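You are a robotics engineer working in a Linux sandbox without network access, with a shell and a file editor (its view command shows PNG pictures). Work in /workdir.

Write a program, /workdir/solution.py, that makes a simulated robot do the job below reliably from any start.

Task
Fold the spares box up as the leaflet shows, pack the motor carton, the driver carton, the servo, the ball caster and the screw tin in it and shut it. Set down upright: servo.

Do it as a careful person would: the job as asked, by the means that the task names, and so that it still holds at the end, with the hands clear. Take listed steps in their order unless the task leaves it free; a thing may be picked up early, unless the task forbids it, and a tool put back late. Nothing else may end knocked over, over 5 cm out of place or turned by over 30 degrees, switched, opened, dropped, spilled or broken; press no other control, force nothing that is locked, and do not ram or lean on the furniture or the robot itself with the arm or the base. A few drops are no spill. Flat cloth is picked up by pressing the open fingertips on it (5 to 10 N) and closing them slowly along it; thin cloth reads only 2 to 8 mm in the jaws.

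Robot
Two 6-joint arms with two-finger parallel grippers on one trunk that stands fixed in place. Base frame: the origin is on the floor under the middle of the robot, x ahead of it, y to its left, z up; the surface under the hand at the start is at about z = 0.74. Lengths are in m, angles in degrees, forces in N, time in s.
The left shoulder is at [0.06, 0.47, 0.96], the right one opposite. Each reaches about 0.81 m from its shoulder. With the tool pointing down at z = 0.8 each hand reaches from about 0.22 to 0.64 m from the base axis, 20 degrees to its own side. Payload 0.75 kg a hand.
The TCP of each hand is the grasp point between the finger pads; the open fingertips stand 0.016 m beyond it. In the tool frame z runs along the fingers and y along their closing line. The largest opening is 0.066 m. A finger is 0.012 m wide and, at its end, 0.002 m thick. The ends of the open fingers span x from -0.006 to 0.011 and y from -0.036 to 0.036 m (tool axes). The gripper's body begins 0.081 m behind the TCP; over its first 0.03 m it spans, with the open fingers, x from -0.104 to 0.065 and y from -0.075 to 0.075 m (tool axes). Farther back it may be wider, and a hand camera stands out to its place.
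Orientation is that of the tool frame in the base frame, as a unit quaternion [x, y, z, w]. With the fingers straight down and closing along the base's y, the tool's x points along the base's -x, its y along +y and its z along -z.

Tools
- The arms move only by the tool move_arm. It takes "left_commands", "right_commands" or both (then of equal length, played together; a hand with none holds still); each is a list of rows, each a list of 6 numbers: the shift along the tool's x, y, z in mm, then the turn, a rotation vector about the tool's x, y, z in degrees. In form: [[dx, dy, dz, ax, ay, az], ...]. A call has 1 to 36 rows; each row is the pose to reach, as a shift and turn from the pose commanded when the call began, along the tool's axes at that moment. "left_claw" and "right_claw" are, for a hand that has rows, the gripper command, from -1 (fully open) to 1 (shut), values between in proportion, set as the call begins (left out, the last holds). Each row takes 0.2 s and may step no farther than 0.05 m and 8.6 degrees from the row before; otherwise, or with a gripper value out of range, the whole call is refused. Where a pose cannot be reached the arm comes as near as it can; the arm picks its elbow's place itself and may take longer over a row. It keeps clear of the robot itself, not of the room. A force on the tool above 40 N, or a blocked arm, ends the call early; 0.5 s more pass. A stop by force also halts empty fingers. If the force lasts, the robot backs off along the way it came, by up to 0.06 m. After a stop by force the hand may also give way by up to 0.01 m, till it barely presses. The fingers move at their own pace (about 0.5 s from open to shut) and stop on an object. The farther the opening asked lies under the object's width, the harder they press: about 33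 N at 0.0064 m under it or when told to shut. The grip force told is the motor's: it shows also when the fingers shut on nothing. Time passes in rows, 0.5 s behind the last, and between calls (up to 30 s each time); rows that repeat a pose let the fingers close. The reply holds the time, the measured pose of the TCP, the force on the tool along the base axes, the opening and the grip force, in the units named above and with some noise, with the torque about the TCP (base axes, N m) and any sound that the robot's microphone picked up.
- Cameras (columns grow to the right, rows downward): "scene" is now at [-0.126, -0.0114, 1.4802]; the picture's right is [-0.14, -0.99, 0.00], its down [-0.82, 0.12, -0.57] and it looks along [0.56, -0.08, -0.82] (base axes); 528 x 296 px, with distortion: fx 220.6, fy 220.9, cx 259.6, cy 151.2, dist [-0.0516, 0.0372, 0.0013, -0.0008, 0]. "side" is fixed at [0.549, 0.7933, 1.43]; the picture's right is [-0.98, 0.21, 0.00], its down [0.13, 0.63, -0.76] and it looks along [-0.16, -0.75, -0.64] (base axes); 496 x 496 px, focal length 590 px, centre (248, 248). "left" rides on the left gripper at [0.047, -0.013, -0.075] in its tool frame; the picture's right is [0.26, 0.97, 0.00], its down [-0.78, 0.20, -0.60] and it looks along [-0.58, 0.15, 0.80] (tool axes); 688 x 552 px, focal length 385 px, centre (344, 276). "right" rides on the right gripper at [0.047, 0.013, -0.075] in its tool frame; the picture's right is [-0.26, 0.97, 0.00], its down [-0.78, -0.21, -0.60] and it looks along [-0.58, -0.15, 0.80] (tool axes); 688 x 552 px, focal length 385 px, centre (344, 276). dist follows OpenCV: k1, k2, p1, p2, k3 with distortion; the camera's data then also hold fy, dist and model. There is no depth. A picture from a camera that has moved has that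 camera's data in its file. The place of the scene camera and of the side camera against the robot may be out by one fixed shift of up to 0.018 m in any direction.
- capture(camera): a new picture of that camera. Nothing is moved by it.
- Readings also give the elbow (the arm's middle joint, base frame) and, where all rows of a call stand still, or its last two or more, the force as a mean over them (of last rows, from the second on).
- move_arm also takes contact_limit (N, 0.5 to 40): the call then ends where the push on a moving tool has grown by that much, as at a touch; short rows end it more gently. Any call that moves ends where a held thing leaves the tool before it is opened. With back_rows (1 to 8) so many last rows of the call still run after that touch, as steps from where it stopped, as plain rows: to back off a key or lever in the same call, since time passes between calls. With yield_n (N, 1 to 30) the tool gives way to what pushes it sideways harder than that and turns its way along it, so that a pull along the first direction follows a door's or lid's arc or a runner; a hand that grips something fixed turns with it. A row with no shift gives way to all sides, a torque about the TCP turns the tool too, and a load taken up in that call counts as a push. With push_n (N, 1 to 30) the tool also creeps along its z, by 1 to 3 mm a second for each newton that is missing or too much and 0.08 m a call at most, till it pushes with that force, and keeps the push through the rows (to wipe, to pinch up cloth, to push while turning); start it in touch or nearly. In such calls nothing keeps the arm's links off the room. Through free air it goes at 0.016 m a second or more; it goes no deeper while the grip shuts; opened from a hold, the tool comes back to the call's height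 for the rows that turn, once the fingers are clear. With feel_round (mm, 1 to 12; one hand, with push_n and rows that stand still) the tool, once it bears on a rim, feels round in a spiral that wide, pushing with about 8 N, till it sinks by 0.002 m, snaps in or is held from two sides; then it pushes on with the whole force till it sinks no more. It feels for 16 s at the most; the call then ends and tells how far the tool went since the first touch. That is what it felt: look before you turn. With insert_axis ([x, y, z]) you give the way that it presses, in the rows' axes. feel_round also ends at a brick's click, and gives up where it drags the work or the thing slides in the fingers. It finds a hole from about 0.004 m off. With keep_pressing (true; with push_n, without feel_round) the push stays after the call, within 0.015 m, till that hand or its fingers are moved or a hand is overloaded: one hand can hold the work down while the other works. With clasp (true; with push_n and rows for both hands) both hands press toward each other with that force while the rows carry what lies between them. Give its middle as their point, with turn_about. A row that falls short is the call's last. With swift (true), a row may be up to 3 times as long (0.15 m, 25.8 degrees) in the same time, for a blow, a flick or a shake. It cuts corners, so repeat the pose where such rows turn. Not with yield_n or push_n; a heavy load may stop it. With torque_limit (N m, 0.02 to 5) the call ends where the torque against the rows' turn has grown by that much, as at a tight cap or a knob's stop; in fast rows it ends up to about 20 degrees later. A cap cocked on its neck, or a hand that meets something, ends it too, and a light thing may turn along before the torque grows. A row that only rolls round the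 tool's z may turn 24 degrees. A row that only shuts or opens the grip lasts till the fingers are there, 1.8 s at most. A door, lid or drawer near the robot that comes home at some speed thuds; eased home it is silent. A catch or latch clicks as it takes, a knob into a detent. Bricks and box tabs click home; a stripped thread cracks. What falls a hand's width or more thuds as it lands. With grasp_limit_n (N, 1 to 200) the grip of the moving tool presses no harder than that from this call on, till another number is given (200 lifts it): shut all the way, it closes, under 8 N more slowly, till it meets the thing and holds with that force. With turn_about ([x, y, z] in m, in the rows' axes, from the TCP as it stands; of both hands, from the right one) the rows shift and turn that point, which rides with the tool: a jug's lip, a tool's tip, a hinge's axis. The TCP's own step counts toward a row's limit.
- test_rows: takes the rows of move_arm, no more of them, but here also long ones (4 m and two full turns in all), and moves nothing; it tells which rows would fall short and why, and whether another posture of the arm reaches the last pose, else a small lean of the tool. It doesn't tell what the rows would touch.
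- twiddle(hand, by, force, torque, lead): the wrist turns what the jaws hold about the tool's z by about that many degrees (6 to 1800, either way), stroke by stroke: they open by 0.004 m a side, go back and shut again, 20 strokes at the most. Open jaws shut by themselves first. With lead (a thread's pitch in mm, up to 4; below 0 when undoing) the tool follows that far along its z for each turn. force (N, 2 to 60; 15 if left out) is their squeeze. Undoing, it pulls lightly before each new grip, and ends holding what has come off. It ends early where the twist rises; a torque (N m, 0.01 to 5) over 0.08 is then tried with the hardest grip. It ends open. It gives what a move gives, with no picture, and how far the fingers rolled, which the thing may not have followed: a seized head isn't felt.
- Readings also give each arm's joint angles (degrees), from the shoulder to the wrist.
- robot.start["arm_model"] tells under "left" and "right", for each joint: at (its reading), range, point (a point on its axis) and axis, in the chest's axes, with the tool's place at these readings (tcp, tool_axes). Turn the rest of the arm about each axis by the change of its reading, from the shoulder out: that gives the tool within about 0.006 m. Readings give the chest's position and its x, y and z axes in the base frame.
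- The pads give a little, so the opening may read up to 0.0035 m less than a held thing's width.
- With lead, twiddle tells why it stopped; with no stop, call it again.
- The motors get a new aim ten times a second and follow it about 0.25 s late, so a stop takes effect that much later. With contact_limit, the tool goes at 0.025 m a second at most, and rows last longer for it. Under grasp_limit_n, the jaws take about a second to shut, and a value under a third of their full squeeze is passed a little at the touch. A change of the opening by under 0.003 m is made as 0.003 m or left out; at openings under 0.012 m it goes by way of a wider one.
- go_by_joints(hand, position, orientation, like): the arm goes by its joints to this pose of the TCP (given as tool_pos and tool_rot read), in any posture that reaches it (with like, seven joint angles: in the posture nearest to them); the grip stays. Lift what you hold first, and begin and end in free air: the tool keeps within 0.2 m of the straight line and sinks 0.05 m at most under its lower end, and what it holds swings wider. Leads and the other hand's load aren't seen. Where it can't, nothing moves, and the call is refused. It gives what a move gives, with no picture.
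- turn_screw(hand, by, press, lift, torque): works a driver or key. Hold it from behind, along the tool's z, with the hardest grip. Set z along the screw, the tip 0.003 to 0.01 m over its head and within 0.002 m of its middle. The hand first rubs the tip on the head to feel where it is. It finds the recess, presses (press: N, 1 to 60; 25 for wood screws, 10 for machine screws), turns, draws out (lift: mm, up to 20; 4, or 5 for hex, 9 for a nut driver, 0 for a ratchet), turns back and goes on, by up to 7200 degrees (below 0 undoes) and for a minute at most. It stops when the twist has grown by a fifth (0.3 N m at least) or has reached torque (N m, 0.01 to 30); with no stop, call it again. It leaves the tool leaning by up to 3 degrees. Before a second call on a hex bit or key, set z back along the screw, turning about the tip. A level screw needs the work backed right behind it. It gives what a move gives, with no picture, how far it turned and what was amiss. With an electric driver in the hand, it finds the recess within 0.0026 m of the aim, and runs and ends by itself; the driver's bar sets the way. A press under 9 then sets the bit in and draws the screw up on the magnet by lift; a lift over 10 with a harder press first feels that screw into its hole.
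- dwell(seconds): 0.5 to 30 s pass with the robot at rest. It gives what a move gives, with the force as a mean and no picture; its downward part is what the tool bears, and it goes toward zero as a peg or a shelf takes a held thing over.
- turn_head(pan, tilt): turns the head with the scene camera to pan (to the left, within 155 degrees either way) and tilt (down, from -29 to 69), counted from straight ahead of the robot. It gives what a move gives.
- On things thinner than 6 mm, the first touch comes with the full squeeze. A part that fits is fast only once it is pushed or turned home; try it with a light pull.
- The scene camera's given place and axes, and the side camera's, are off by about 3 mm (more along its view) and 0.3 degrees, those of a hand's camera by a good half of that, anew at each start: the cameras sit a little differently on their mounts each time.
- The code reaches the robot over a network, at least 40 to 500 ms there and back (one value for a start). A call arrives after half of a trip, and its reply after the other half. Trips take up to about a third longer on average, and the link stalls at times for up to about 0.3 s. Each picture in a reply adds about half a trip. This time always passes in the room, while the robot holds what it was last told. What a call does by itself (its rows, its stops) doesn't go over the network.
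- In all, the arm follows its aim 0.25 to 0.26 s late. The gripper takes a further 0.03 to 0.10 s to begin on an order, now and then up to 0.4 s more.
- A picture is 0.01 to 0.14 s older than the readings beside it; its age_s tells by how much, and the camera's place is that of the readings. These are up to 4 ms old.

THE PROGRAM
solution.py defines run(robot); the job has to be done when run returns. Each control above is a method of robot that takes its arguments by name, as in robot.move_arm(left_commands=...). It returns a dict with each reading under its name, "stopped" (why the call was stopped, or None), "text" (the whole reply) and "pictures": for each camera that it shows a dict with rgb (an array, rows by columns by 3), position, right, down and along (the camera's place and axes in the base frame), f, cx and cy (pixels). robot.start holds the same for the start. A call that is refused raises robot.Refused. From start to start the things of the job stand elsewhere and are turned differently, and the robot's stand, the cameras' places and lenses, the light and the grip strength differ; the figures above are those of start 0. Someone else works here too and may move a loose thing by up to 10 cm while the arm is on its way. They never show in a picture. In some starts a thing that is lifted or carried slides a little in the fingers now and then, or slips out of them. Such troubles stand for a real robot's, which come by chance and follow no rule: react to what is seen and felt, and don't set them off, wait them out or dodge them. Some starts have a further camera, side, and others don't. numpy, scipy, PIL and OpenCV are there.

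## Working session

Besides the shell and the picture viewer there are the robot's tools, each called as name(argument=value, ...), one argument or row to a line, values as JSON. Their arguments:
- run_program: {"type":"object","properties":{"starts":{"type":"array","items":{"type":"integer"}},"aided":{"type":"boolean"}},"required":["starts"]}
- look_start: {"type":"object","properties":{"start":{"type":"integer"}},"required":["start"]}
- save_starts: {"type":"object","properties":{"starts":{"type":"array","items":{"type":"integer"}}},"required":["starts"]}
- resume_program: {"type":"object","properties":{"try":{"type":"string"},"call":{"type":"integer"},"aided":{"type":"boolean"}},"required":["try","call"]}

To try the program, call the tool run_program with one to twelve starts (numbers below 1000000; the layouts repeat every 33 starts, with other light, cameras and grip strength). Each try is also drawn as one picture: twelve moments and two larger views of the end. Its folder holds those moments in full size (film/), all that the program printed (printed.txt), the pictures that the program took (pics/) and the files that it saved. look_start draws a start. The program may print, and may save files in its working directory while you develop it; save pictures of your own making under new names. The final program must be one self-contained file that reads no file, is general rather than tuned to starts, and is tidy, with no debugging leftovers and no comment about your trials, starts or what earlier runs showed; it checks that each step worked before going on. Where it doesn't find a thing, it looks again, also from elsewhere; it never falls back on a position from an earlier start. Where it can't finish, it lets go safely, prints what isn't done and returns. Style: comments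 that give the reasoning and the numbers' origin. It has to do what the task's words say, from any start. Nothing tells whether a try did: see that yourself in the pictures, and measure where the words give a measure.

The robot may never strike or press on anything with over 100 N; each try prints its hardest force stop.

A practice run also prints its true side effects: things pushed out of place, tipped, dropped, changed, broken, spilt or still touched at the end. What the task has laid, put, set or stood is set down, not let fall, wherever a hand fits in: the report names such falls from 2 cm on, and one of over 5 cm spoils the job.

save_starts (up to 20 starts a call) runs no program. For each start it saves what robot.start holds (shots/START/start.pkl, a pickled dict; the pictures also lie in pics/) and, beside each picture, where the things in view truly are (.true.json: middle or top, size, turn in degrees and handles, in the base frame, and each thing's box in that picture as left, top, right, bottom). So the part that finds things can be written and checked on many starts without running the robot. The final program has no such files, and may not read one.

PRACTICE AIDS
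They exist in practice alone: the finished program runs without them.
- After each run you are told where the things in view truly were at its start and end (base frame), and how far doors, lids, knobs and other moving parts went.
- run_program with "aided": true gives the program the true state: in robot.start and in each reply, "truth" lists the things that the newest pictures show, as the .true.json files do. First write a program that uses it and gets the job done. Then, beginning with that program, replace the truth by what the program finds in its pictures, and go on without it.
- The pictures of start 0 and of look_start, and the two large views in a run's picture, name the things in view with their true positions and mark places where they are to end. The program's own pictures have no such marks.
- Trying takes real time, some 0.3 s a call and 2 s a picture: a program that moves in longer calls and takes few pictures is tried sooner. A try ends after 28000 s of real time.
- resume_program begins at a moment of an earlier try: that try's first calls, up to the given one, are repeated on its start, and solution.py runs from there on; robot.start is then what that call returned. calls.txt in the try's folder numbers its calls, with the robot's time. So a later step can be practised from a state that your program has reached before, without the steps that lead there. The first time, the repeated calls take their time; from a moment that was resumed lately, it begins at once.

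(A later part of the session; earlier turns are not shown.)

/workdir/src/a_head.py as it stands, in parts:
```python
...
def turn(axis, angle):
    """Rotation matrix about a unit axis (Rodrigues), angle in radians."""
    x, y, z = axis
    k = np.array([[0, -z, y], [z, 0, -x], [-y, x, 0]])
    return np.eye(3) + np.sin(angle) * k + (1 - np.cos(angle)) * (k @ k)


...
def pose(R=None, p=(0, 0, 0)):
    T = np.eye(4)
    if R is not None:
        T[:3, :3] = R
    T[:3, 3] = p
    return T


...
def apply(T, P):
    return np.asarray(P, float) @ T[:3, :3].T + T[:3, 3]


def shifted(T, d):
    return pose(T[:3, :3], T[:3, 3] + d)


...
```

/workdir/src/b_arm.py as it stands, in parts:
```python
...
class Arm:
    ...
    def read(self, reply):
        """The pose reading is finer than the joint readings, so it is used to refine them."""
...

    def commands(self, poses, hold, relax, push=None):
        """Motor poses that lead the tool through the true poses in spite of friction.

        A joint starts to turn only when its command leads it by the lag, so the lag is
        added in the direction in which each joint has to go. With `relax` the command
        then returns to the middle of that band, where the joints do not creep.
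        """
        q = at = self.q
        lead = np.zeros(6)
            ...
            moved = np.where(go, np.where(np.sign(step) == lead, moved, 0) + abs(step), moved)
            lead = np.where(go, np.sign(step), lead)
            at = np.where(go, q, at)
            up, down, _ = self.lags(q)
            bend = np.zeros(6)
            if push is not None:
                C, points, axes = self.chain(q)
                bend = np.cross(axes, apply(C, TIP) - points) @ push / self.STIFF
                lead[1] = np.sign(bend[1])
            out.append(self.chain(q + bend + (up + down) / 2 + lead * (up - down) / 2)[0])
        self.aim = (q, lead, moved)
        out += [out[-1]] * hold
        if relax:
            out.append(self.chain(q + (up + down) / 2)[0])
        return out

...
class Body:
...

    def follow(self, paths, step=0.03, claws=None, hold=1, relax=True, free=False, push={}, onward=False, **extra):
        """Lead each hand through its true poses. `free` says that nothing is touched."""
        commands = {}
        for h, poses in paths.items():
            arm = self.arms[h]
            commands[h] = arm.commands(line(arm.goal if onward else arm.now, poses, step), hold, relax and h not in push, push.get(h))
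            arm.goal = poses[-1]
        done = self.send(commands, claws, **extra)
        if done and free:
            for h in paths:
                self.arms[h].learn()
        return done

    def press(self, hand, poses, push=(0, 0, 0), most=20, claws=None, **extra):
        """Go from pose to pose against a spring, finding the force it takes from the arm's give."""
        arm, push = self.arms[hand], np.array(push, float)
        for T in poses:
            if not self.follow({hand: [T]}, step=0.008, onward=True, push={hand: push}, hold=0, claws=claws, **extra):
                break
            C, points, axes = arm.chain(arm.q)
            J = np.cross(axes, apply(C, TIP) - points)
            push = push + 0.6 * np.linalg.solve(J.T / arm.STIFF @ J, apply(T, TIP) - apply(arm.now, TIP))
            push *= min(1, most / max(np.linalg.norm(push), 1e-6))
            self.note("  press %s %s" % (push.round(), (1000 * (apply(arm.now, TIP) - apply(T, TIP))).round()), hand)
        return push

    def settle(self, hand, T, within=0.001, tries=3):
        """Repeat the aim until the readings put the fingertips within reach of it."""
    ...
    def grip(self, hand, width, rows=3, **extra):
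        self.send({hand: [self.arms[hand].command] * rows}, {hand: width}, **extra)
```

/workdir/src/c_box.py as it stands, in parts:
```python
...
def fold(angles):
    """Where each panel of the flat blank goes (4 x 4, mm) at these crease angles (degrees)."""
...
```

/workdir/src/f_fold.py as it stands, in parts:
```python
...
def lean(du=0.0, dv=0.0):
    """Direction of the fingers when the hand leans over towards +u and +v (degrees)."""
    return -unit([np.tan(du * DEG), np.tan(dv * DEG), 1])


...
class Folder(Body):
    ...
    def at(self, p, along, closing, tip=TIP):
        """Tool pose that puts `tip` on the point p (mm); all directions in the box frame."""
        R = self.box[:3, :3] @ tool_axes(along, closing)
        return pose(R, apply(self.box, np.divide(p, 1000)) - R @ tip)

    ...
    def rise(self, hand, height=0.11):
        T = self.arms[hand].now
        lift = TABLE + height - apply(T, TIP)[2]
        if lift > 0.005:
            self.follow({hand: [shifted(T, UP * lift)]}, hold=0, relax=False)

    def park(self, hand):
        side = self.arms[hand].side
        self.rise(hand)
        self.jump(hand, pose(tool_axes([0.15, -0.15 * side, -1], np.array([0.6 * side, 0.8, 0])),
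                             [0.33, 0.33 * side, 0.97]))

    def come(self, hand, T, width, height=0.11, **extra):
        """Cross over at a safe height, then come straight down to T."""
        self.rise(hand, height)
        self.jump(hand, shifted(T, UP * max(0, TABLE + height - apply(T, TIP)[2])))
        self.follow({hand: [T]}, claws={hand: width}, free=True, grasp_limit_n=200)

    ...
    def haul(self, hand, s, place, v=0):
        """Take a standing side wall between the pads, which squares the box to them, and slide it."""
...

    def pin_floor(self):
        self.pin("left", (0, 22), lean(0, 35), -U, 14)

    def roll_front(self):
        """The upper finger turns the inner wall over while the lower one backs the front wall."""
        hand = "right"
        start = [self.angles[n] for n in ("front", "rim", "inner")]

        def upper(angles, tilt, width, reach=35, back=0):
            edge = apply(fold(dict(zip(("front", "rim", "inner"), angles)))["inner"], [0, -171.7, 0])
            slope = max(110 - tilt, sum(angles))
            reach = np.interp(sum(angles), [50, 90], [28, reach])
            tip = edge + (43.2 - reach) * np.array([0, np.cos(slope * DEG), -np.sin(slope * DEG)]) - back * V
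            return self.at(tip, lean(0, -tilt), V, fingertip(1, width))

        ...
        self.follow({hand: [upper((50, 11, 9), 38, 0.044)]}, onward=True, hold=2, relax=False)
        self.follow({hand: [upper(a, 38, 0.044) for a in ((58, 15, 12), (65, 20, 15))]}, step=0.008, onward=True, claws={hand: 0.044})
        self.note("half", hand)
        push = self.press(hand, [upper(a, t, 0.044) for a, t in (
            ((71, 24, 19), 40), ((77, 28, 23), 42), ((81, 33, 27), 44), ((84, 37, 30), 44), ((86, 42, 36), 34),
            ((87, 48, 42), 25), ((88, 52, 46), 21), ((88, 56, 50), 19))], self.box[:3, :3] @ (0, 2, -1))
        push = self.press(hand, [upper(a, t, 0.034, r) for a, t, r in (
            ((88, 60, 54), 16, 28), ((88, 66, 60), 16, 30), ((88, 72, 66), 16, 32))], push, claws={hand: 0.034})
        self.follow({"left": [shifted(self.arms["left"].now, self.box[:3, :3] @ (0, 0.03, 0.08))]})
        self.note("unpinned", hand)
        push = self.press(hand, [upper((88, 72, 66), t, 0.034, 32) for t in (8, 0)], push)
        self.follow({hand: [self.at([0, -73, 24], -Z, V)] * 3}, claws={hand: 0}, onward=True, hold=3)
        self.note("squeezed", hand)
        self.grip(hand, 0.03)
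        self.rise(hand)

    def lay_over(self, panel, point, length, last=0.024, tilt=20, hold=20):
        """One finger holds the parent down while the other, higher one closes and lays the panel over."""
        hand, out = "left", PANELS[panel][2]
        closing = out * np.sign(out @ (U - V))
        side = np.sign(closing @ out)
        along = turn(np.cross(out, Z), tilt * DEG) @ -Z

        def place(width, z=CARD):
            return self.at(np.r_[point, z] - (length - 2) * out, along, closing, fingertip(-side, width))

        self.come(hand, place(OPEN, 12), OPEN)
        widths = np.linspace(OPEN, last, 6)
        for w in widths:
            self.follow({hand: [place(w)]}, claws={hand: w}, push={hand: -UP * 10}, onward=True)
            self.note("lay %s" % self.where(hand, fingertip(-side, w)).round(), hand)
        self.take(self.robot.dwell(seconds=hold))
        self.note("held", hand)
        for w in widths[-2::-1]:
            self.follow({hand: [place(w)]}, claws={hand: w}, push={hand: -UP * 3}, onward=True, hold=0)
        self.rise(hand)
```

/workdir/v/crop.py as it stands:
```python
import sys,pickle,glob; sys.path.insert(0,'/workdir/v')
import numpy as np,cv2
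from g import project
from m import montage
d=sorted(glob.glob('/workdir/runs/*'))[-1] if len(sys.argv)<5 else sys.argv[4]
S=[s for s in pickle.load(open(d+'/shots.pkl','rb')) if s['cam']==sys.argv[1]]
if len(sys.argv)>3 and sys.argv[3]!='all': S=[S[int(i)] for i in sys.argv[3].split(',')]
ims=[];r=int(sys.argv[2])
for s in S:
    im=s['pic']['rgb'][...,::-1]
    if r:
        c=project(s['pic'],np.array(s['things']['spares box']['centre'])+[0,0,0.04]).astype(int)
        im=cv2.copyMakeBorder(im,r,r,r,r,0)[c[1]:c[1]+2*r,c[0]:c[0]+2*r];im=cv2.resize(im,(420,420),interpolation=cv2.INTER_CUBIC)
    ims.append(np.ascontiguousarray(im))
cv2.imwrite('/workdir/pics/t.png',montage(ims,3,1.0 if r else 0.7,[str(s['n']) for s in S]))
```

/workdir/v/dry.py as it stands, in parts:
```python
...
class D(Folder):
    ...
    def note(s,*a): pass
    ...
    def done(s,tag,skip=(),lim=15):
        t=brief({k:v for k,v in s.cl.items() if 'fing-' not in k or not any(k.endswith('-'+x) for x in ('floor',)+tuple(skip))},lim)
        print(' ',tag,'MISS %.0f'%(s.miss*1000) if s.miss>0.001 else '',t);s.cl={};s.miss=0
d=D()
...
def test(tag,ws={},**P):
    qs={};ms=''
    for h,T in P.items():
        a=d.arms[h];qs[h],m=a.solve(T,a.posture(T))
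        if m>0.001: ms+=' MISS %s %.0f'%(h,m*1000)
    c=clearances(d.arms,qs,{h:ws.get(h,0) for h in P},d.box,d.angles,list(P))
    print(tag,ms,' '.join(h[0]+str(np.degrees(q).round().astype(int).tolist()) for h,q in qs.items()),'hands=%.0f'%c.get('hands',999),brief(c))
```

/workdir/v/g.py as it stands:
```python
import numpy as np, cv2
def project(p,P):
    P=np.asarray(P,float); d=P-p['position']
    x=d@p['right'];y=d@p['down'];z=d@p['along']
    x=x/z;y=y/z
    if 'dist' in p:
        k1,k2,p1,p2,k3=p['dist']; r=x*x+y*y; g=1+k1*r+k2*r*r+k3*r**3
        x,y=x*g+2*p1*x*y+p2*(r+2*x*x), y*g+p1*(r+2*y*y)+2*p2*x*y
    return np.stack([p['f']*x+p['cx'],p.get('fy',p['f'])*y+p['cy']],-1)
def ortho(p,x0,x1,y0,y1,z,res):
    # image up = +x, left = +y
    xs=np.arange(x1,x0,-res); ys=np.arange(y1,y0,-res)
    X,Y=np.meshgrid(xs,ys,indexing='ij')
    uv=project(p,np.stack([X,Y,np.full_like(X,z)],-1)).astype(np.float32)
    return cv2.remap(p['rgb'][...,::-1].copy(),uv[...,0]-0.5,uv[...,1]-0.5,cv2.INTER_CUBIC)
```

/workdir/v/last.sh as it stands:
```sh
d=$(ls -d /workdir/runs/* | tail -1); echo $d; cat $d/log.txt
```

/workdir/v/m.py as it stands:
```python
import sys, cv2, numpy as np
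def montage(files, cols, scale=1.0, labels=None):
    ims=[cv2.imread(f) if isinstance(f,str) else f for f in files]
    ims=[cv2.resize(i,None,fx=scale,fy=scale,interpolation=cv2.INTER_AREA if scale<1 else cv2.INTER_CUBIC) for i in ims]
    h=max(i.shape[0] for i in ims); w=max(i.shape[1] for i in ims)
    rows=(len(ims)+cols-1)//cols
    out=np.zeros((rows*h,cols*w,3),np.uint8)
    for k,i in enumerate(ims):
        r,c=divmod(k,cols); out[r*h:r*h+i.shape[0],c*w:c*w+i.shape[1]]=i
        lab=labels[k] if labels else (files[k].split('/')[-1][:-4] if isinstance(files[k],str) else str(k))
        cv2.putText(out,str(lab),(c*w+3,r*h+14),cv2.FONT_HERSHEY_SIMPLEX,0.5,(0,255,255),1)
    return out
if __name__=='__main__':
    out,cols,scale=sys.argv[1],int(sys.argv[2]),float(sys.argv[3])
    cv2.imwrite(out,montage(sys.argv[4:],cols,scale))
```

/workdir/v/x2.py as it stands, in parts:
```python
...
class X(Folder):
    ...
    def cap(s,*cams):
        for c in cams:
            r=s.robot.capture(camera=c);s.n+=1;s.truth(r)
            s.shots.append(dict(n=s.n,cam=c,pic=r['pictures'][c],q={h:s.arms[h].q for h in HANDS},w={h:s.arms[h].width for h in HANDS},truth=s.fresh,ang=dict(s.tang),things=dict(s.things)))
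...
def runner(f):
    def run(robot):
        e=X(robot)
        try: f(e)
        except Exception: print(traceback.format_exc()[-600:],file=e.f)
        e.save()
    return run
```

resume_program(
  try="028_start15",
  call=132,
  aided=true,
)

```text
start 15: the program ran to its end; ended at 698 s after 142 calls; force stops 2, the hardest at 40 N; side effects: none; picture: runs/036_start15/film.png
truly, at the start (base frame, m): spares box middle [0.398, 0.004, 0.741], turned 11.0 degrees; motor carton middle [0.591, -0.226, 0.755], turned -20.0 degrees; spares box inside top [0.398, 0.006, 0.743], turned 11.0 degrees; driver carton middle [0.447, -0.222, 0.749], turned -128.0 degrees; servo middle [0.388, -0.228, 0.755], turned -94.0 degrees; ball caster middle [0.555, -0.151, 0.751], turned -4.0 degrees; screw tin middle [0.309, -0.207, 0.75], turned -152.0 degrees; spares box back wall middle [0.38, 0.102, 0.741], turned to -0.0 degrees (shut 90.0, open 0.0); spares box left side middle [0.286, -0.017, 0.741], turned to 0.0 degrees (shut 90.0, open 0.0); spares box left back ear middle [0.268, 0.08, 0.741], turned to 0.0 degrees (shut 90.0, open 0.0); spares box front wall middle [0.417, -0.093, 0.741], turned to -0.0 degrees (shut 90.0, open 0.0); spares box right side middle [0.511, 0.026, 0.741], turned to 0.0 degrees (shut 90.0, open 0.0); spares box left front ear middle [0.305, -0.117, 0.741], turned to -0.0 degrees (shut 90.0, open 0.0); spares box lid middle [0.363, 0.194, 0.741], turned to 0.0 degrees (shut 90.0, open 0.0); spares box right back ear middle [0.492, 0.123, 0.741], turned to 0.0 degrees (shut 90.0, open 0.0); spares box wall top middle [0.422, -0.119, 0.741], turned to -0.0 degrees (shut 90.0, open 0.0)
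truly, at the end (base frame, m): spares box middle [0.367, 0.141, 0.742], turned 0.0 degrees; motor carton middle [0.591, -0.226, 0.755], turned -20.0 degrees; spares box inside top [0.367, 0.143, 0.743], turned 0.0 degrees; driver carton middle [0.447, -0.222, 0.749], turned -128.0 degrees; servo middle [0.388, -0.228, 0.755], turned -94.0 degrees; ball caster middle [0.555, -0.151, 0.751], turned -4.0 degrees; screw tin middle [0.309, -0.207, 0.75], turned -152.0 degrees; spares box inner wall middle [0.368, 0.009, 0.788], turned to 17.6 degrees (shut 90.0, open 0.0); spares box wall top middle [0.367, 0.024, 0.767], turned to 8.0 degrees (shut 90.0, open 0.0); spares box front wall middle [0.367, 0.045, 0.753], turned to 31.4 degrees (shut 90.0, open 0.0); spares box right side middle [0.463, 0.142, 0.764], turned to 79.2 degrees (shut 90.0, open 0.0); spares box right back ear middle [0.438, 0.219, 0.768], turned to 80.1 degrees (shut 90.0, open 0.0); spares box right front ear middle [0.435, 0.065, 0.769], turned to 83.2 degrees (shut 90.0, open 0.0); spares box left back ear middle [0.296, 0.217, 0.768], turned to 84.0 degrees (shut 90.0, open 0.0); spares box left side middle [0.272, 0.141, 0.764], turned to 80.0 degrees (shut 90.0, open 0.0); spares box left front ear middle [0.3, 0.065, 0.769], turned to 83.2 degrees (shut 90.0, open 0.0)
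truly, parts that move: spares box back wall turns from 90 (shut) to 0 (open) degrees: -0 at the start, -1.4 to 0.5 on the way, -0 at the end; spares box left side turns from 90 (shut) to 0 (open) degrees: 0 at the start, 0 to 118.2 on the way, 80 at the end; spares box left back ear turns from 90 (shut) to 0 (open) degrees: 0 at the start, 0 to 142 on the way, 84 at the end; spares box front wall turns from 90 (shut) to 0 (open) degrees: -0 at the start, -2 to 75.6 on the way, 31.4 at the end; spares box right side turns from 90 (shut) to 0 (open) degrees: 0 at the start, 0 to 110.5 on the way, 79.2 at the end; spares box left front ear turns from 90 (shut) to 0 (open) degrees: -0 at the start, -1 to 140.5 on the way, 83.2 at the end; spares box lid turns from 90 (shut) to 0 (open) degrees: 0 at the start, -0.5 to 0.1 on the way, -0.1 at the end; spares box right back ear turns from 90 (shut) to 0 (open) degrees: 0 at the start, -1.5 to 142.2 on the way, 80.1 at the end
stopped: stopped in row 2 (left hand): the force on the tool passed its limit at 40 N (the readings are from after the stop); the commanded pose is now the measured one
stopped: stopped in row 2 (left hand): the force on the tool passed its limit at 40 N (the readings are from after the stop); the commanded pose is now the measured one
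```

```bash
cd /workdir && sh v/last.sh; python3 v/crop.py side 100 all
```

```text
/workdir/runs/036_start15
   # taken
8 haul (0.389 0.171 0) nS=81 nBE=8 fS=81 fBE=-2
11 lay [-46.   0.   3.] (0.389 0.171 0) tip[-77, 0, 14] F[-4, 4, 16] w64 
12 lay [-48.   0.   3.] (0.388 0.171 0) tip[-75, 0, 13] F[-10, 7, 16] w56 nS=87
13 lay [-51.   1.   3.] (0.389 0.171 0) tip[-74, 1, 11] F[-15, 11, 19] w48 nS=94
14 lay [-51.   0.   3.] (0.391 0.170 0) tip[-70, 0, 10] F[-15, 9, 17] w39 nS=102
15 lay [-53.  -0.   4.] (0.393 0.170 0) tip[-68, 0, 9] F[-16, 8, 19] w33 nS=111 back=-1
16 lay [-51.  -0.   4.] (0.402 0.170 1) tip[-62, 0, 8] F[-14, 8, 22] w25 nS=118 nBE=2 back=0
17 held (0.404 0.169 1) tip[-60, -1, 7] F[-10, 5, 21] w25 
24 laid (0.407 0.170 1) nS=81 nBE=8 nW=1
27 lay [45.  3.  3.] (0.407 0.170 1) tip[76, 3, 14] F[-11, 11, 21] w66 
   # stopped in row 2 (left hand): the force on the tool passed its limit at 40 N (the readings are from after the stop); the commanded pose is now the measured one
28 lay [49.  2.  4.] (0.408 0.170 1) tip[76, 2, 14] F[3, -2, 2] w61 fS=83
29 lay [51.  3.  4.] (0.403 0.170 0) tip[74, 3, 12] F[13, -7, 10] w48 fS=91
30 lay [51.  2.  3.] (0.400 0.170 0) tip[70, 2, 10] F[14, -8, 8] w39 fS=98
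31 lay [52.  2.  4.] (0.398 0.170 0) tip[67, 2, 9] F[15, -8, 8] w32 fS=105
32 lay [52.  2.  4.] (0.391 0.171 -1) tip[63, 3, 8] F[13, -6, 8] w24 fS=110
33 held (0.388 0.171 -1) tip[61, 2, 8] F[8, -3, 8] w24 
40 laid (0.382 0.169 -2) fS=82
47 haul (0.361 0.169 0) 
52 pin (0.361 0.169 0) 
      near: r:limdeg=8
55 ear clamp (0.361 0.170 0) tip[-96, -112, 26] F[1, -3, 0] w2 nFE=-1
57 ear over (0.359 0.169 1) tip[-69, -44, 28] F[0, 1, -1] w2 nS=87 nFE=140
61 ear (0.360 0.169 1) nS=81 nFE=80
      near: l:plat=11
64 ear clamp (0.360 0.169 1) tip[-89, 109, 28] F[-2, 1, 2] w2 
66 ear over (0.360 0.169 1) tip[-69, 46, 28] F[-2, 5, 4] w2 nS=88 nBE=142
70 ear (0.360 0.169 1) nS=82 nBE=79
      near: l:plat=11
76 pin (0.360 0.169 1) 
79 ear clamp (0.360 0.169 1) tip[95, -112, 24] F[-7, 8, 0] w2 front=-2 inner=1
81 ear over (0.362 0.169 0) tip[70, -42, 26] F[0, 1, -2] w2 fS=87 fFE=140
85 ear (0.361 0.170 0) fS=82 fFE=79
      near: l:limdeg=8 l:fing-fS=6
88 ear clamp (0.361 0.170 0) tip[96, 111, 26] F[0, 0, 0] w2 
90 ear over (0.362 0.170 0) tip[71, 46, 27] F[4, 0, -1] w2 front=0 fS=87 fBE=142
94 ear (0.361 0.170 1) fS=82 fBE=80
      near: l:fing-fS=6
104 tipped (0.363 0.128 3 t48) tip[-54, -15, 142] F[-2, 4, 1] w2 nS=87 nFE=82 nBE=92 front=36 back=-1
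108 set (0.362 0.170 3) nS=82 nFE=82 nBE=85 front=18 back=-0
      near: l:limdeg=9
115 haul (0.369 0.086 0) rim=1
      near: l:fing-fFE=0
   # stopped in row 2 (left hand): the force on the tool passed its limit at 40 N (the readings are from after the stop); the commanded pose is now the measured one
121 third (0.368 0.090 0) tip[1, -126, 64] F[1, -2, -5] w0 front=48 rim=7 inner=6
123 half (0.369 0.092 0) tip[1, -112, 68] F[-2, -5, -1] w44 nS=80 front=70 fS=79 fFE=85
124   press [-1. -0.  1.] [-0.  1. -2.] (0.368 0.103 0) tip[0, -93, 68] F[-5, -7, 5] w44 front=76 rim=6 inner=5 fFE=86
125   press [ 1.  5. -7.] [ 3.  4. 16.] (0.368 0.108 0) tip[3, -77, 82] F[-7, -9, 1] w44 front=58 rim=1 inner=1
126   press [ 0.  1. -2.] [ -4.  -1. -10.] (0.366 0.121 -1) tip[-4, -71, 50] F[-8, -11, 6] w44 nFE=84 front=38 fFE=84
127   press [-0.  0.  0.] [-1. -1. -4.] (0.368 0.125 0) tip[-1, -65, 51] F[-9, -11, 6] w44 front=40
128   press [ 2.  3. -4.] [-0.  1.  8.] (0.369 0.125 0) tip[0, -59, 59] F[-6, -7, -3] w44 front=49
129   press [ 1.  1. -1.] [-2. -1. -7.] (0.368 0.131 0) tip[-2, -60, 39] F[-10, -16, 3] w44 front=42
130   press [1. 1. 1.] [-1. -1. -3.] (0.368 0.132 0) tip[-1, -60, 37] F[-11, -16, 3] w44 
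131   press [ 1.  3. -3.] [2. 2. 9.] (0.369 0.132 0) tip[2, -57, 45] F[-5, -9, -4] w44 front=47
132   press [ 1.  1. -1.] [-1. -1. -5.] (0.368 0.139 0) tip[-1, -63, 31] F[-12, -17, 3] w34 front=41
133   press [-0. -0.  2.] [-0.  0. -4.] (0.368 0.141 0) tip[0, -62, 26] F[-1, -1, 3] w34 front=39
134   press [-0. -1.  2.] [-0.  1.  0.] (0.368 0.141 0) tip[0, -64, 23] F[12, 17, -6] w34 
135 unpinned (0.368 0.141 0) tip[0, -64, 23] F[10, 16, -5] w34 
136   press [ 2.  3. -9.] [ 5.  5. 25.] (0.369 0.148 0 t2) tip[5, -60, 49] F[-13, -20, 1] w34 
137   press [ 0.  2. -5.] [ 1. -2. -8.] (0.368 0.154 0) tip[1, -67, 19] F[-13, -24, 7] w34 front=21 rim=13 inner=11
138 squeezed (0.367 0.137 0) tip[0, -71, 28] F[2, 4, 2] w2 nBE=84 front=25 rim=22 inner=41
141 roll (0.367 0.141 0) front=31 rim=8 inner=18
      near: r:limdeg=8
```

```bash
cd /workdir && python3 - <<'E'
p='src/b_arm.py';s=open(p).read()
s=s.replace("def commands(self, poses, hold, relax, push=None):","def commands(self, poses, hold, relax, push=None, firm=True):")
s=s.replace("                lead[1] = np.sign(bend[1])\n","                if firm:\n                    lead[1] = np.sign(bend[1])\n")
s=s.replace("onward=False, **extra):","onward=False, firm=True, **extra):")
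s=s.replace("relax and h not in push, push.get(h))","relax and h not in push, push.get(h), firm)")
s=s.replace("hold=0, claws=claws, **extra):","hold=0, claws=claws, firm=False, **extra):")
open(p,'w').write(s)
p='src/f_fold.py';s=open(p).read()
s=s[:s.index('    def lay_over')]
a=s.index('    def pin_floor');b=s.index('    def roll_front')
s=s[:a]+'''    def hold_side(self, place):
        """Take the far side wall, slide the box to its place and keep it there with that wall upright."""
        def hold(angle):
            wall = fold({("side", FAR): angle})["side", FAR]
            return self.at(apply(wall, [106, 8, CARD / 2]), -wall[:3, 0] - 0.6 * V, -wall[:3, 2])

        self.come("left", hold(self.angles["side", FAR]), 0.03)
        self.grip("left", 0)
        self.box = pose(turn(UP, place[2] * DEG), (*place[:2], TABLE))
        self.follow({"left": [hold(88.5)]}, step=0.02)
        self.settle("left", hold(88.5))
        self.follow({"left": [hold(88.5)]}, push={"left": -UP * 7})

'''+s[b:]
s=s.replace('["inner"], [0, -171.7, 0])','["inner"], [25, -171.7, 0])')
s=s.replace('''        self.follow({"left": [shifted(self.arms["left"].now, self.box[:3, :3] @ (0, 0.03, 0.08))]})
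        self.note("unpinned", hand)
''','')
s=s.replace("self.at([0, -73, 24], -Z, V)","self.at([25, -73, 24], -Z, V)")
open(p,'w').write(s)
E
cat > /tmp/t1.py <<'E'
import sys; sys.path.insert(0,'/workdir/v')
from dry import *
D.press=lambda s,h,P,*a,**k: s.follow({h:P},claws=k.get('claws'))
EARS=('nFE','fFE','nBE','fBE','inner','rim','front')
d.angles.update({('side',1):81,('side',-1):81,**{('ear',s,e):80 for s in (1,-1) for e in (1,-1)}})
for pl in ((0.36,0.085,0),):
  place(0.36,0.17,0);print(pl);d.angles.update(front=20,rim=0,inner=0);d.park('right');d.cl={}
  d.hold_side(pl);d.done('pin',EARS,25);d.roll_front();d.done('roll',EARS,45)
E
python3 /tmp/t1.py
cat > solution.py <<'E'
import sys; sys.path.insert(0,'/workdir/v')
from x2 import *
CH=('front','rim','inner')
def job(e):
    e.cap('scene')
    e.hold_side((0.36,0.085,0));e.done('held',('fS',));e.roll_front();e.done('roll',CH);e.cap('side')
    e.grip('left',0.024);e.rise('left');e.done('free');e.cap('side')
run=runner(job)
E
```

```text
(0.36, 0.085, 0)
  pin  l:fing-fS=0
  roll  r:table=42 r:wristdeg=32 r:limdeg=6 r:body-inner=41 hands=1 r:jumpdeg=19
```

```bash
cd /workdir && cat > /tmp/t1.py <<'E'
import sys; sys.path.insert(0,'/workdir/v')
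from dry import *
d.angles.update({('side',1):81,('side',-1):81,**{('ear',s,e):80 for s in (1,-1) for e in (1,-1)}},front=88,rim=70,inner=60)
place(0.38,0.08,0)
def hold(s,v,k,c=1):
    wall=fold({("side", s): 88.5})["side", s]
    return d.at(apply(wall,[106*s,v,1.5]),-s*wall[:3,0]-k*V,c*U)
for s,c,cl in ((1,1,-1),(-1,1,1),(1,-1,1),(-1,-1,1)):
  for v,k in ((8,0.6),(25,0.6)):
    for z,t in ((55,44),(30,16),(24,0)):
        test('s%d c%d cl%d v%d t%d'%(s,c,cl,v,t),{'right':0.034},left=hold(s,v,k,c),right=d.at([20*s,-62,z],lean(0,-t),cl*V))
E
python3 /tmp/t1.py
```

```text
s1 c1 cl-1 v8 t44  l[33, 47, 80, 40, 44, -84] r[45, 42, 88, 64, 33, 174] hands=35 l:fing-fS=0 r:limdeg=1 r:fing-front=0 r:fing-rim=0 r:fing-inner=5
s1 c1 cl-1 v8 t16  l[33, 47, 80, 40, 44, -84] r[52, 51, 63, 12, 53, -134] hands=23 l:fing-fS=0 r:fing-front=0 r:fing-inner=3
s1 c1 cl-1 v8 t0  l[33, 47, 80, 40, 44, -84] r[56, 65, 35, 0, 80, -124] hands=5 l:fing-fS=0 r:limdeg=5 r:fing-front=0 r:fing-rim=0 r:fing-inner=0 hands=5
s1 c1 cl-1 v25 t44  l[32, 45, 83, 41, 43, -87] r[45, 42, 88, 64, 33, 174] hands=50 l:fing-fS=0 r:limdeg=1 r:fing-front=0 r:fing-rim=0 r:fing-inner=5
s1 c1 cl-1 v25 t16  l[32, 45, 83, 41, 43, -87] r[52, 51, 63, 12, 53, -134] hands=23 l:fing-fS=0 r:fing-front=0 r:fing-inner=3
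s1 c1 cl-1 v25 t0  l[32, 45, 83, 41, 43, -87] r[56, 65, 35, 0, 80, -124] hands=22 l:fing-fS=0 r:limdeg=5 r:fing-front=0 r:fing-rim=0 r:fing-inner=0
s-1 c1 cl1 v8 t44  l[51, 28, 120, 70, 19, -104] r[48, 39, 94, 69, 30, -10] hands=35 l:fing-nS=0 r:fing-front=0 r:fing-rim=0 r:fing-inner=5
s-1 c1 cl1 v8 t16  l[51, 28, 120, 70, 19, -104] r[55, 48, 71, 12, 49, 48] hands=23 l:fing-nS=0 r:fing-front=0 r:fing-inner=3
s-1 c1 cl1 v8 t0  l[51, 28, 120, 70, 19, -104] r[58, 59, 47, 0, 74, 58] hands=5 l:fing-nS=0 r:limdeg=11 r:fing-front=0 r:fing-rim=0 r:fing-inner=0 hands=5
s-1 c1 cl1 v25 t44  l[49, 27, 123, 74, 19, -109] r[48, 39, 94, 69, 30, -10] hands=50 l:fing-nS=0 r:fing-front=0 r:fing-rim=0 r:fing-inner=5
s-1 c1 cl1 v25 t16  l[49, 27, 123, 74, 19, -109] r[55, 48, 71, 12, 49, 48] hands=23 l:fing-nS=0 r:fing-front=0 r:fing-inner=3
s-1 c1 cl1 v25 t0  l[49, 27, 123, 74, 19, -109] r[58, 59, 47, 0, 74, 58] hands=22 l:fing-nS=0 r:limdeg=11 r:fing-front=0 r:fing-rim=0 r:fing-inner=0
s1 c-1 cl1 v8 t44  l[33, 46, 82, 41, 43, 94] r[44, 43, 85, 63, 34, -4] hands=77 l:fing-fS=0 r:fing-front=0 r:fing-rim=0 r:fing-inner=5 r:fing-fFE=6
s1 c-1 cl1 v8 t16  l[33, 46, 82, 41, 43, 94] r[51, 53, 61, 12, 55, 45] hands=21 l:fing-fS=0 r:fing-front=0 r:fing-inner=3 r:fing-fFE=1
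s1 c-1 cl1 v8 t0  l[33, 46, 82, 41, 43, 94] r[55, 68, 30, 0, 83, 55] hands=7 l:fing-fS=0 r:limdeg=2 r:fing-front=0 r:fing-rim=0 r:fing-inner=0 r:fing-fFE=3 hands=7
s1 c-1 cl1 v25 t44  l[31, 45, 85, 42, 43, 91] r[44, 43, 85, 63, 34, -4] hands=93 l:fing-fS=0 l:fing-fBE=0 r:fing-front=0 r:fing-rim=0 r:fing-inner=5 r:fing-fFE=6
s1 c-1 cl1 v25 t16  l[31, 45, 85, 42, 43, 91] r[51, 53, 61, 12, 55, 45] hands=37 l:fing-fS=0 l:fing-fBE=0 r:fing-front=0 r:fing-inner=3 r:fing-fFE=1
s1 c-1 cl1 v25 t0  l[31, 45, 85, 42, 43, 91] r[55, 68, 30, 0, 83, 55] hands=9 l:fing-fS=0 l:fing-fBE=0 r:limdeg=2 r:fing-front=0 r:fing-rim=0 r:fing-inner=0 r:fing-fFE=3 hands=9
s-1 c-1 cl1 v8 t44  l[50, 28, 121, 75, 19, 71] r[48, 39, 94, 69, 30, -10] hands=81 l:fing-nS=0 r:fing-front=0 r:fing-rim=0 r:fing-inner=5
s-1 c-1 cl1 v8 t16  l[50, 28, 121, 75, 19, 71] r[55, 48, 71, 12, 49, 48] hands=26 l:fing-nS=0 r:fing-front=0 r:fing-inner=3
s-1 c-1 cl1 v8 t0  l[50, 28, 121, 75, 19, 71] r[58, 59, 47, 0, 74, 58] hands=14 l:fing-nS=0 r:limdeg=11 r:fing-front=0 r:fing-rim=0 r:fing-inner=0 hands=14
s-1 c-1 cl1 v25 t44  l[48, 27, 124, 78, 19, 65] r[48, 39, 94, 69, 30, -10] hands=96 l:fing-nS=0 l:fing-nBE=0 r:fing-front=0 r:fing-rim=0 r:fing-inner=5
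s-1 c-1 cl1 v25 t16  l[48, 27, 124, 78, 19, 65] r[55, 48, 71, 12, 49, 48] hands=39 l:fing-nS=0 l:fing-nBE=0 r:fing-front=0 r:fing-inner=3
s-1 c-1 cl1 v25 t0  l[48, 27, 124, 78, 19, 65] r[58, 59, 47, 0, 74, 58] hands=18 l:fing-nS=0 l:fing-nBE=0 r:limdeg=11 r:fing-front=0 r:fing-rim=0 r:fing-inner=0
```

```bash
cd /workdir && python3 - <<'E'
p='src/f_fold.py';s=open(p).read()
s=s.replace('''            wall = fold({("side", FAR): angle})["side", FAR]
            return self.at(apply(wall, [106, 8, CARD / 2]), -wall[:3, 0] - 0.6 * V, -wall[:3, 2])
''','''            wall = fold({("side", NEAR): angle})["side", NEAR]
            return self.at(apply(wall, [-106, 24, CARD / 2]), wall[:3, 0] - 0.55 * V, wall[:3, 2])
''').replace('hold(self.angles["side", FAR])','hold(self.angles["side", NEAR])').replace("the far side wall, slide","the near side wall, slide")
s=s.replace("[25, -171.7, 0]","[-20, -171.7, 0]").replace("[25, -73, 24]","[-20, -73, 24]")
open(p,'w').write(s)
E
sed -i 's/(0.36,0.085,0)/(0.39,0.08,0)/' solution.py
```

```text
(no output)
```

resume_program(
  try="036_start15",
  call=240,
  aided=true,
)

```text
start 15: the program ran to its end; ended at 698 s after 37 calls; force stops 1, the hardest at 40 N; side effects: none; picture: runs/037_start15/film.png
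truly, at the start (base frame, m): spares box middle [0.398, 0.004, 0.741], turned 11.0 degrees; motor carton middle [0.591, -0.226, 0.755], turned -20.0 degrees; spares box inside top [0.398, 0.006, 0.743], turned 11.0 degrees; driver carton middle [0.447, -0.222, 0.749], turned -128.0 degrees; servo middle [0.388, -0.228, 0.755], turned -94.0 degrees; ball caster middle [0.555, -0.151, 0.751], turned -4.0 degrees; screw tin middle [0.309, -0.207, 0.75], turned -152.0 degrees; spares box back wall middle [0.38, 0.102, 0.741], turned to -0.0 degrees (shut 90.0, open 0.0); spares box left side middle [0.286, -0.017, 0.741], turned to 0.0 degrees (shut 90.0, open 0.0); spares box left back ear middle [0.268, 0.08, 0.741], turned to 0.0 degrees (shut 90.0, open 0.0); spares box front wall middle [0.417, -0.093, 0.741], turned to -0.0 degrees (shut 90.0, open 0.0); spares box right side middle [0.511, 0.026, 0.741], turned to 0.0 degrees (shut 90.0, open 0.0); spares box left front ear middle [0.305, -0.117, 0.741], turned to -0.0 degrees (shut 90.0, open 0.0); spares box lid middle [0.363, 0.194, 0.741], turned to 0.0 degrees (shut 90.0, open 0.0); spares box right back ear middle [0.492, 0.123, 0.741], turned to 0.0 degrees (shut 90.0, open 0.0); spares box wall top middle [0.422, -0.119, 0.741], turned to -0.0 degrees (shut 90.0, open 0.0)
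truly, at the end (base frame, m): spares box middle [0.394, 0.081, 0.741], turned 1.0 degrees; motor carton middle [0.591, -0.226, 0.755], turned -20.0 degrees; spares box inside top [0.394, 0.083, 0.743], turned 1.0 degrees; driver carton middle [0.447, -0.222, 0.749], turned -128.0 degrees; servo middle [0.388, -0.228, 0.755], turned -94.0 degrees; ball caster middle [0.555, -0.151, 0.751], turned -4.0 degrees; screw tin middle [0.309, -0.207, 0.75], turned -152.0 degrees; spares box inner wall middle [0.396, -0.005, 0.798], turned to 31.5 degrees (shut 90.0, open 0.0); spares box wall top middle [0.397, -0.022, 0.78], turned to 54.4 degrees (shut 90.0, open 0.0); spares box left front ear middle [0.329, 0.003, 0.768], turned to 83.9 degrees (shut 90.0, open 0.0); spares box front wall middle [0.396, -0.01, 0.759], turned to 51.7 degrees (shut 90.0, open 0.0); spares box left side middle [0.3, 0.079, 0.764], turned to 81.7 degrees (shut 90.0, open 0.0); spares box left back ear middle [0.323, 0.155, 0.767], turned to 84.7 degrees (shut 90.0, open 0.0); spares box right front ear middle [0.462, 0.006, 0.768], turned to 83.9 degrees (shut 90.0, open 0.0); spares box right side middle [0.489, 0.083, 0.764], turned to 82.5 degrees (shut 90.0, open 0.0); spares box back wall middle [0.392, 0.18, 0.742], turned to 0.1 degrees (shut 90.0, open 0.0)
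truly, parts that move: spares box back wall turns from 90 (shut) to 0 (open) degrees: -0 at the start, -1.4 to 0.2 on the way, 0.1 at the end; spares box left side turns from 90 (shut) to 0 (open) degrees: 0 at the start, 0 to 118.2 on the way, 81.7 at the end; spares box left back ear turns from 90 (shut) to 0 (open) degrees: 0 at the start, 0 to 142 on the way, 84.7 at the end; spares box front wall turns from 90 (shut) to 0 (open) degrees: -0 at the start, -2 to 91.4 on the way, 51.7 at the end; spares box right side turns from 90 (shut) to 0 (open) degrees: 0 at the start, 0 to 110.5 on the way, 82.5 at the end; spares box left front ear turns from 90 (shut) to 0 (open) degrees: -0 at the start, -1 to 140.5 on the way, 83.9 at the end; spares box lid turns from 90 (shut) to 0 (open) degrees: 0 at the start, -0.5 to 0.1 on the way, 0 at the end; spares box right back ear turns from 90 (shut) to 0 (open) degrees: 0 at the start, -1.5 to 142.2 on the way, 80.1 at the end
```

```bash
cd /workdir && sh v/last.sh; python3 v/crop.py side 100 all
```

```text
/workdir/runs/037_start15
   # taken
   # left hand out of reach, approached as far as the arm can: row 4 (row 4: the arm would meet the robot's body; short by 0.018 m and 1.0 degrees)
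10 held (0.392 0.080 1) nBE=85 nS=89 fBE=80 nFE=82 fS=82 front=18 rim=1 fFE=79
      near: l:plat=0 l:wristdeg=13 l:limdeg=15 l:fing-nS=0
13 third (0.393 0.081 1 t1) tip[-18, -125, 66] F[-1, -4, -2] w0 nFE=86 front=51 rim=8 fFE=80 inner=7
15 half (0.393 0.081 1) tip[-19, -112, 68] F[-3, -6, -2] w44 nFE=88 front=74 rim=7 fFE=86
16   press [-1.  1.  0.] [ 0.  1. -1.] (0.393 0.081 1) tip[-20, -94, 69] F[-8, -12, 5] w44 nFE=89 fS=79 front=87 fFE=89
17   press [-1.  1. -0.] [ 1. -0.  0.] (0.393 0.081 1) tip[-19, -81, 66] F[-8, -14, 7] w44 nFE=90 front=91 rim=13 fFE=92 inner=10
18   press [-1.  1. -0.] [ 0. -0.  0.] (0.393 0.081 1) tip[-20, -71, 60] F[-9, -15, 9] w44 nFE=98 rim=27 fFE=94 inner=13
19   press [-1.  1.  0.] [ 0. -0. -1.] (0.393 0.081 1) tip[-20, -64, 54] F[-11, -16, 7] w44 nFE=103 rim=40 fFE=97
20   press [-1.  1. -0.] [ 0. -0.  1.] (0.393 0.081 1) tip[-20, -61, 51] F[-11, -16, 7] w44 nFE=109 fS=81 rim=52 fFE=99
21   press [-0.  2. -2.] [1. 1. 4.] (0.393 0.081 1) tip[-19, -58, 49] F[-11, -19, 7] w44 fS=83 rim=59 inner=16
22   press [-0.  2. -3.] [1. 1. 3.] (0.393 0.081 1) tip[-19, -57, 44] F[-10, -17, 8] w44 nFE=106 rim=60 inner=27
23   press [-0.  3. -5.] [1. 2. 4.] (0.393 0.081 1) tip[-19, -57, 41] F[-9, -18, 9] w44 nFE=103 fS=85 rim=64 inner=30
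24   press [-1.  1. -4.] [1. 2. 2.] (0.393 0.081 1) tip[-19, -60, 38] F[-8, -14, 8] w36 nFE=90 fS=87 rim=68 fFE=98 inner=37
25   press [-1.  0. -2.] [-3.  1. -4.] (0.393 0.081 1) tip[-23, -62, 25] F[-6, -9, 7] w34 fS=89 rim=91 fFE=93
26   press [-1. -1. -2.] [-2.  2. -0.] (0.393 0.081 1) tip[-22, -62, 22] F[4, 6, 8] w34 rim=94 inner=39
27   press [-1. -1. -1.] [-3.  2. -0.] (0.393 0.081 1) tip[-23, -63, 24] F[-11, -14, 6] w34 front=90 rim=95 inner=38
28   press [-1. -2. -1.] [-2.  2. -0.] (0.393 0.081 1) tip[-22, -63, 26] F[-12, -18, 4] w34 nS=90 fFE=91
29 squeezed (0.394 0.082 2) tip[-21, -69, 27] F[-4, -3, 0] w16 front=89 fFE=90 inner=63
32 roll (0.394 0.081 1) nS=89 nFE=86 fS=82 front=52 rim=54 fFE=84 inner=32
      near: r:limdeg=9 r:fing-nFE=4
36 free (0.394 0.081 1) nS=82 nFE=84
```

```bash
cd /workdir
python3 - <<'E'
p='src/f_fold.py';s=open(p).read()
a=s.index('        self.follow({hand: [self.at([-20, -73, 24]')
s=s[:a]+'''        self.follow({hand: [self.at([-20, -66, 20], -Z, V)]}, claws={hand: 0.026}, onward=True, hold=2)
        self.note("narrow", hand)
        self.press(hand, [self.at([-20, -66, z], -Z, V) for z in (14, 9, 7)], (0, 0, -2))
        self.follow({hand: [self.at([-20, -73, 7], -Z, V)] * 3}, claws={hand: 0}, onward=True, hold=3)
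        self.note("squeezed", hand)
        self.grip(hand, 0, rows=8)
        self.note("squeezed", hand)
        self.grip(hand, 0.026)
        self.rise(hand)
'''
open(p,'w').write(s)
E
cat > solution.py <<'E'
import sys; sys.path.insert(0,'/workdir/v')
from x2 import *
CH=('front','rim','inner')
def job(e):
    e.cap('scene');e.haul('left',FAR,(0.39,0.17,0),v=20);e.done('haul',('fS',))
    e.hold_side((0.39,0.08,0));e.done('held',('nS',));e.roll_front();e.done('roll',CH);e.cap('side')
    e.grip('left',0.024);e.rise('left');e.done('free');e.cap('side')
run=runner(job)
E
```

```text
(no output)
```

resume_program(
  try="036_start15",
  call=240,
  aided=true,
)

```text
start 15: the program ran to its end; ended at 714 s after 48 calls; force stops 0; side effects: none; picture: runs/038_start15/film.png
truly, at the start (base frame, m): spares box middle [0.398, 0.004, 0.741], turned 11.0 degrees; motor carton middle [0.591, -0.226, 0.755], turned -20.0 degrees; spares box inside top [0.398, 0.006, 0.743], turned 11.0 degrees; driver carton middle [0.447, -0.222, 0.749], turned -128.0 degrees; servo middle [0.388, -0.228, 0.755], turned -94.0 degrees; ball caster middle [0.555, -0.151, 0.751], turned -4.0 degrees; screw tin middle [0.309, -0.207, 0.75], turned -152.0 degrees; spares box back wall middle [0.38, 0.102, 0.741], turned to -0.0 degrees (shut 90.0, open 0.0); spares box left side middle [0.286, -0.017, 0.741], turned to 0.0 degrees (shut 90.0, open 0.0); spares box left back ear middle [0.268, 0.08, 0.741], turned to 0.0 degrees (shut 90.0, open 0.0); spares box front wall middle [0.417, -0.093, 0.741], turned to -0.0 degrees (shut 90.0, open 0.0); spares box right side middle [0.511, 0.026, 0.741], turned to 0.0 degrees (shut 90.0, open 0.0); spares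 box left front ear middle [0.305, -0.117, 0.741], turned to -0.0 degrees (shut 90.0, open 0.0); spares box lid middle [0.363, 0.194, 0.741], turned to 0.0 degrees (shut 90.0, open 0.0); spares box right back ear middle [0.492, 0.123, 0.741], turned to 0.0 degrees (shut 90.0, open 0.0); spares box wall top middle [0.422, -0.119, 0.741], turned to -0.0 degrees (shut 90.0, open 0.0)
truly, at the end (base frame, m): spares box middle [0.393, 0.082, 0.741], turned 1.0 degrees; motor carton middle [0.591, -0.226, 0.755], turned -20.0 degrees; spares box inside top [0.393, 0.084, 0.743], turned 1.0 degrees; driver carton middle [0.447, -0.222, 0.749], turned -128.0 degrees; servo middle [0.388, -0.228, 0.755], turned -94.0 degrees; ball caster middle [0.555, -0.151, 0.751], turned -4.0 degrees; screw tin middle [0.309, -0.207, 0.75], turned -152.0 degrees; spares box wall top middle [0.394, 0.009, 0.787], turned to 75.7 degrees (shut 90.0, open 0.0); spares box left side middle [0.301, 0.081, 0.764], turned to 88.5 degrees (shut 90.0, open 0.0); spares box inner wall middle [0.394, 0.013, 0.766], turned to 103.1 degrees (shut 90.0, open 0.0); spares box front wall middle [0.394, 0.006, 0.764], turned to 89.6 degrees (shut 90.0, open 0.0); spares box left back ear middle [0.325, 0.157, 0.765], turned to 84.6 degrees (shut 90.0, open 0.0); spares box right side middle [0.485, 0.084, 0.764], turned to 88.5 degrees (shut 90.0, open 0.0); spares box back wall middle [0.391, 0.182, 0.742], turned to 0.0 degrees (shut 90.0, open 0.0); spares box right back ear middle [0.458, 0.161, 0.765], turned to 80.1 degrees (shut 90.0, open 0.0); spares box left lid wing middle [0.285, 0.277, 0.742], turned to 0.8 degrees (shut 90.0, open 0.0)
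truly, parts that move: spares box back wall turns from 90 (shut) to 0 (open) degrees: -0 at the start, -0 to 0.2 on the way, 0 at the end; spares box left side turns from 90 (shut) to 0 (open) degrees: 0 at the start, 0 to 89.9 on the way, 88.5 at the end; spares box left back ear turns from 90 (shut) to 0 (open) degrees: 0 at the start, 0 to 84.9 on the way, 84.6 at the end; spares box front wall turns from 90 (shut) to 0 (open) degrees: -0 at the start, -0 to 91.4 on the way, 89.6 at the end; spares box right side turns from 90 (shut) to 0 (open) degrees: 0 at the start, 0 to 90 on the way, 88.5 at the end; spares box left front ear turns from 90 (shut) to 0 (open) degrees: -0 at the start, -0 to 108.1 on the way, 89.6 at the end; spares box lid turns from 90 (shut) to 0 (open) degrees: 0 at the start, 0 to 0 on the way, 0 at the end; spares box right back ear turns from 90 (shut) to 0 (open) degrees: 0 at the start, 0 to 80.1 on the way, 80.1 at the end
stopped: stopped in row 1 (right hand): the held thing left the tool; the commanded pose is now the measured one
```

```bash
cd /workdir && sh v/last.sh; python3 v/crop.py side 100 all
```

```text
/workdir/runs/038_start15
   # taken
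8 haul (0.389 0.170 0) nBE=85 nS=82 fBE=80 nFE=82 fS=82 front=18 fFE=79 rim=1 inner=1
17 held (0.392 0.080 0) nS=88
20 third (0.392 0.082 1) tip[-18, -126, 67] F[0, -4, -2] w0 nFE=85 front=50 rim=8 inner=6
22 half (0.392 0.082 1) tip[-19, -111, 69] F[1, -1, -1] w44 nFE=88 front=74 fFE=86
23   press [-0.  2. -1.] [-0.  0. -0.] (0.392 0.082 1) tip[-20, -94, 69] F[-9, -11, 5] w44 nFE=89 fS=79 front=86 fFE=88
24   press [-0.  1. -0.] [-0.  1. -0.] (0.392 0.082 1) tip[-20, -80, 66] F[-8, -11, 7] w44 nFE=90 front=91 fFE=92 rim=13 inner=10
25   press [-0.  1. -0.] [-0. -0.  0.] (0.392 0.082 1) tip[-20, -70, 60] F[-8, -14, 8] w44 nFE=98 fFE=94 rim=26 inner=13
26   press [ 0.  2. -1.] [-0. -1. -0.] (0.392 0.082 1) tip[-20, -64, 55] F[-10, -14, 8] w44 nFE=102 fFE=97 rim=38
27   press [-0.  1. -1.] [0. 1. 0.] (0.392 0.082 1) tip[-20, -59, 51] F[-11, -17, 6] w44 nFE=108 fS=81 fFE=100 rim=52
28   press [ 0.  2. -2.] [1. 1. 3.] (0.392 0.082 1) tip[-19, -58, 49] F[-11, -18, 7] w44 fS=83 rim=60 inner=16
29   press [ 0.  2. -3.] [1. 1. 3.] (0.392 0.082 1) tip[-19, -57, 44] F[-11, -17, 8] w44 nFE=106 rim=61 inner=26
30   press [ 0.  2. -5.] [1. 2. 4.] (0.392 0.082 1) tip[-19, -57, 41] F[-11, -18, 10] w44 nFE=103 fS=85 rim=65 inner=29
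31   press [-0.  1. -4.] [1. 3. 1.] (0.392 0.082 1) tip[-19, -59, 38] F[-8, -14, 7] w35 nFE=92 fS=87 front=90 fFE=94 rim=76 inner=30
32   press [-1.  0. -4.] [0. 1. 1.] (0.392 0.082 1) tip[-20, -61, 30] F[4, 7, 9] w35 nS=89 fS=89 fFE=92 rim=89 inner=31
33   press [-1.  0. -4.] [-1.  2.  1.] (0.392 0.082 1) tip[-21, -63, 23] F[4, 7, 9] w35 nFE=90 front=88 fFE=90 rim=94 inner=40
34   press [-1. -0. -3.] [-1.  0. -2.] (0.392 0.082 1) tip[-21, -65, 23] F[-9, -15, 5] w35 rim=96 inner=43
35   press [-0. -1. -2.] [-4.  1. -3.] (0.392 0.082 1) tip[-24, -64, 24] F[-12, -16, 5] w35 
36 narrow (0.392 0.083 1 t1) tip[-23, -63, 25] F[-16, -22, 2] w27 nS=90 fS=90 inner=47
37   press [-0. -1. -2.] [-1.  3.  2.] (0.392 0.083 1) tip[-21, -63, 16] F[3, 9, 9] w26 rim=97 inner=56
   # stopped in row 1 (right hand): the held thing left the tool; the commanded pose is now the measured one
39 squeezed (0.393 0.083 1) tip[-20, -70, 13] F[-10, -16, -4] w8 nS=88 fS=88 front=90 rim=71 inner=109
40 squeezed (0.393 0.083 1) tip[-20, -71, 13] F[-6, -9, -4] w8 
43 roll (0.393 0.083 1) rim=75 inner=104
      near: r:limdeg=8 r:fing-nFE=0
47 free (0.393 0.082 1) 
```

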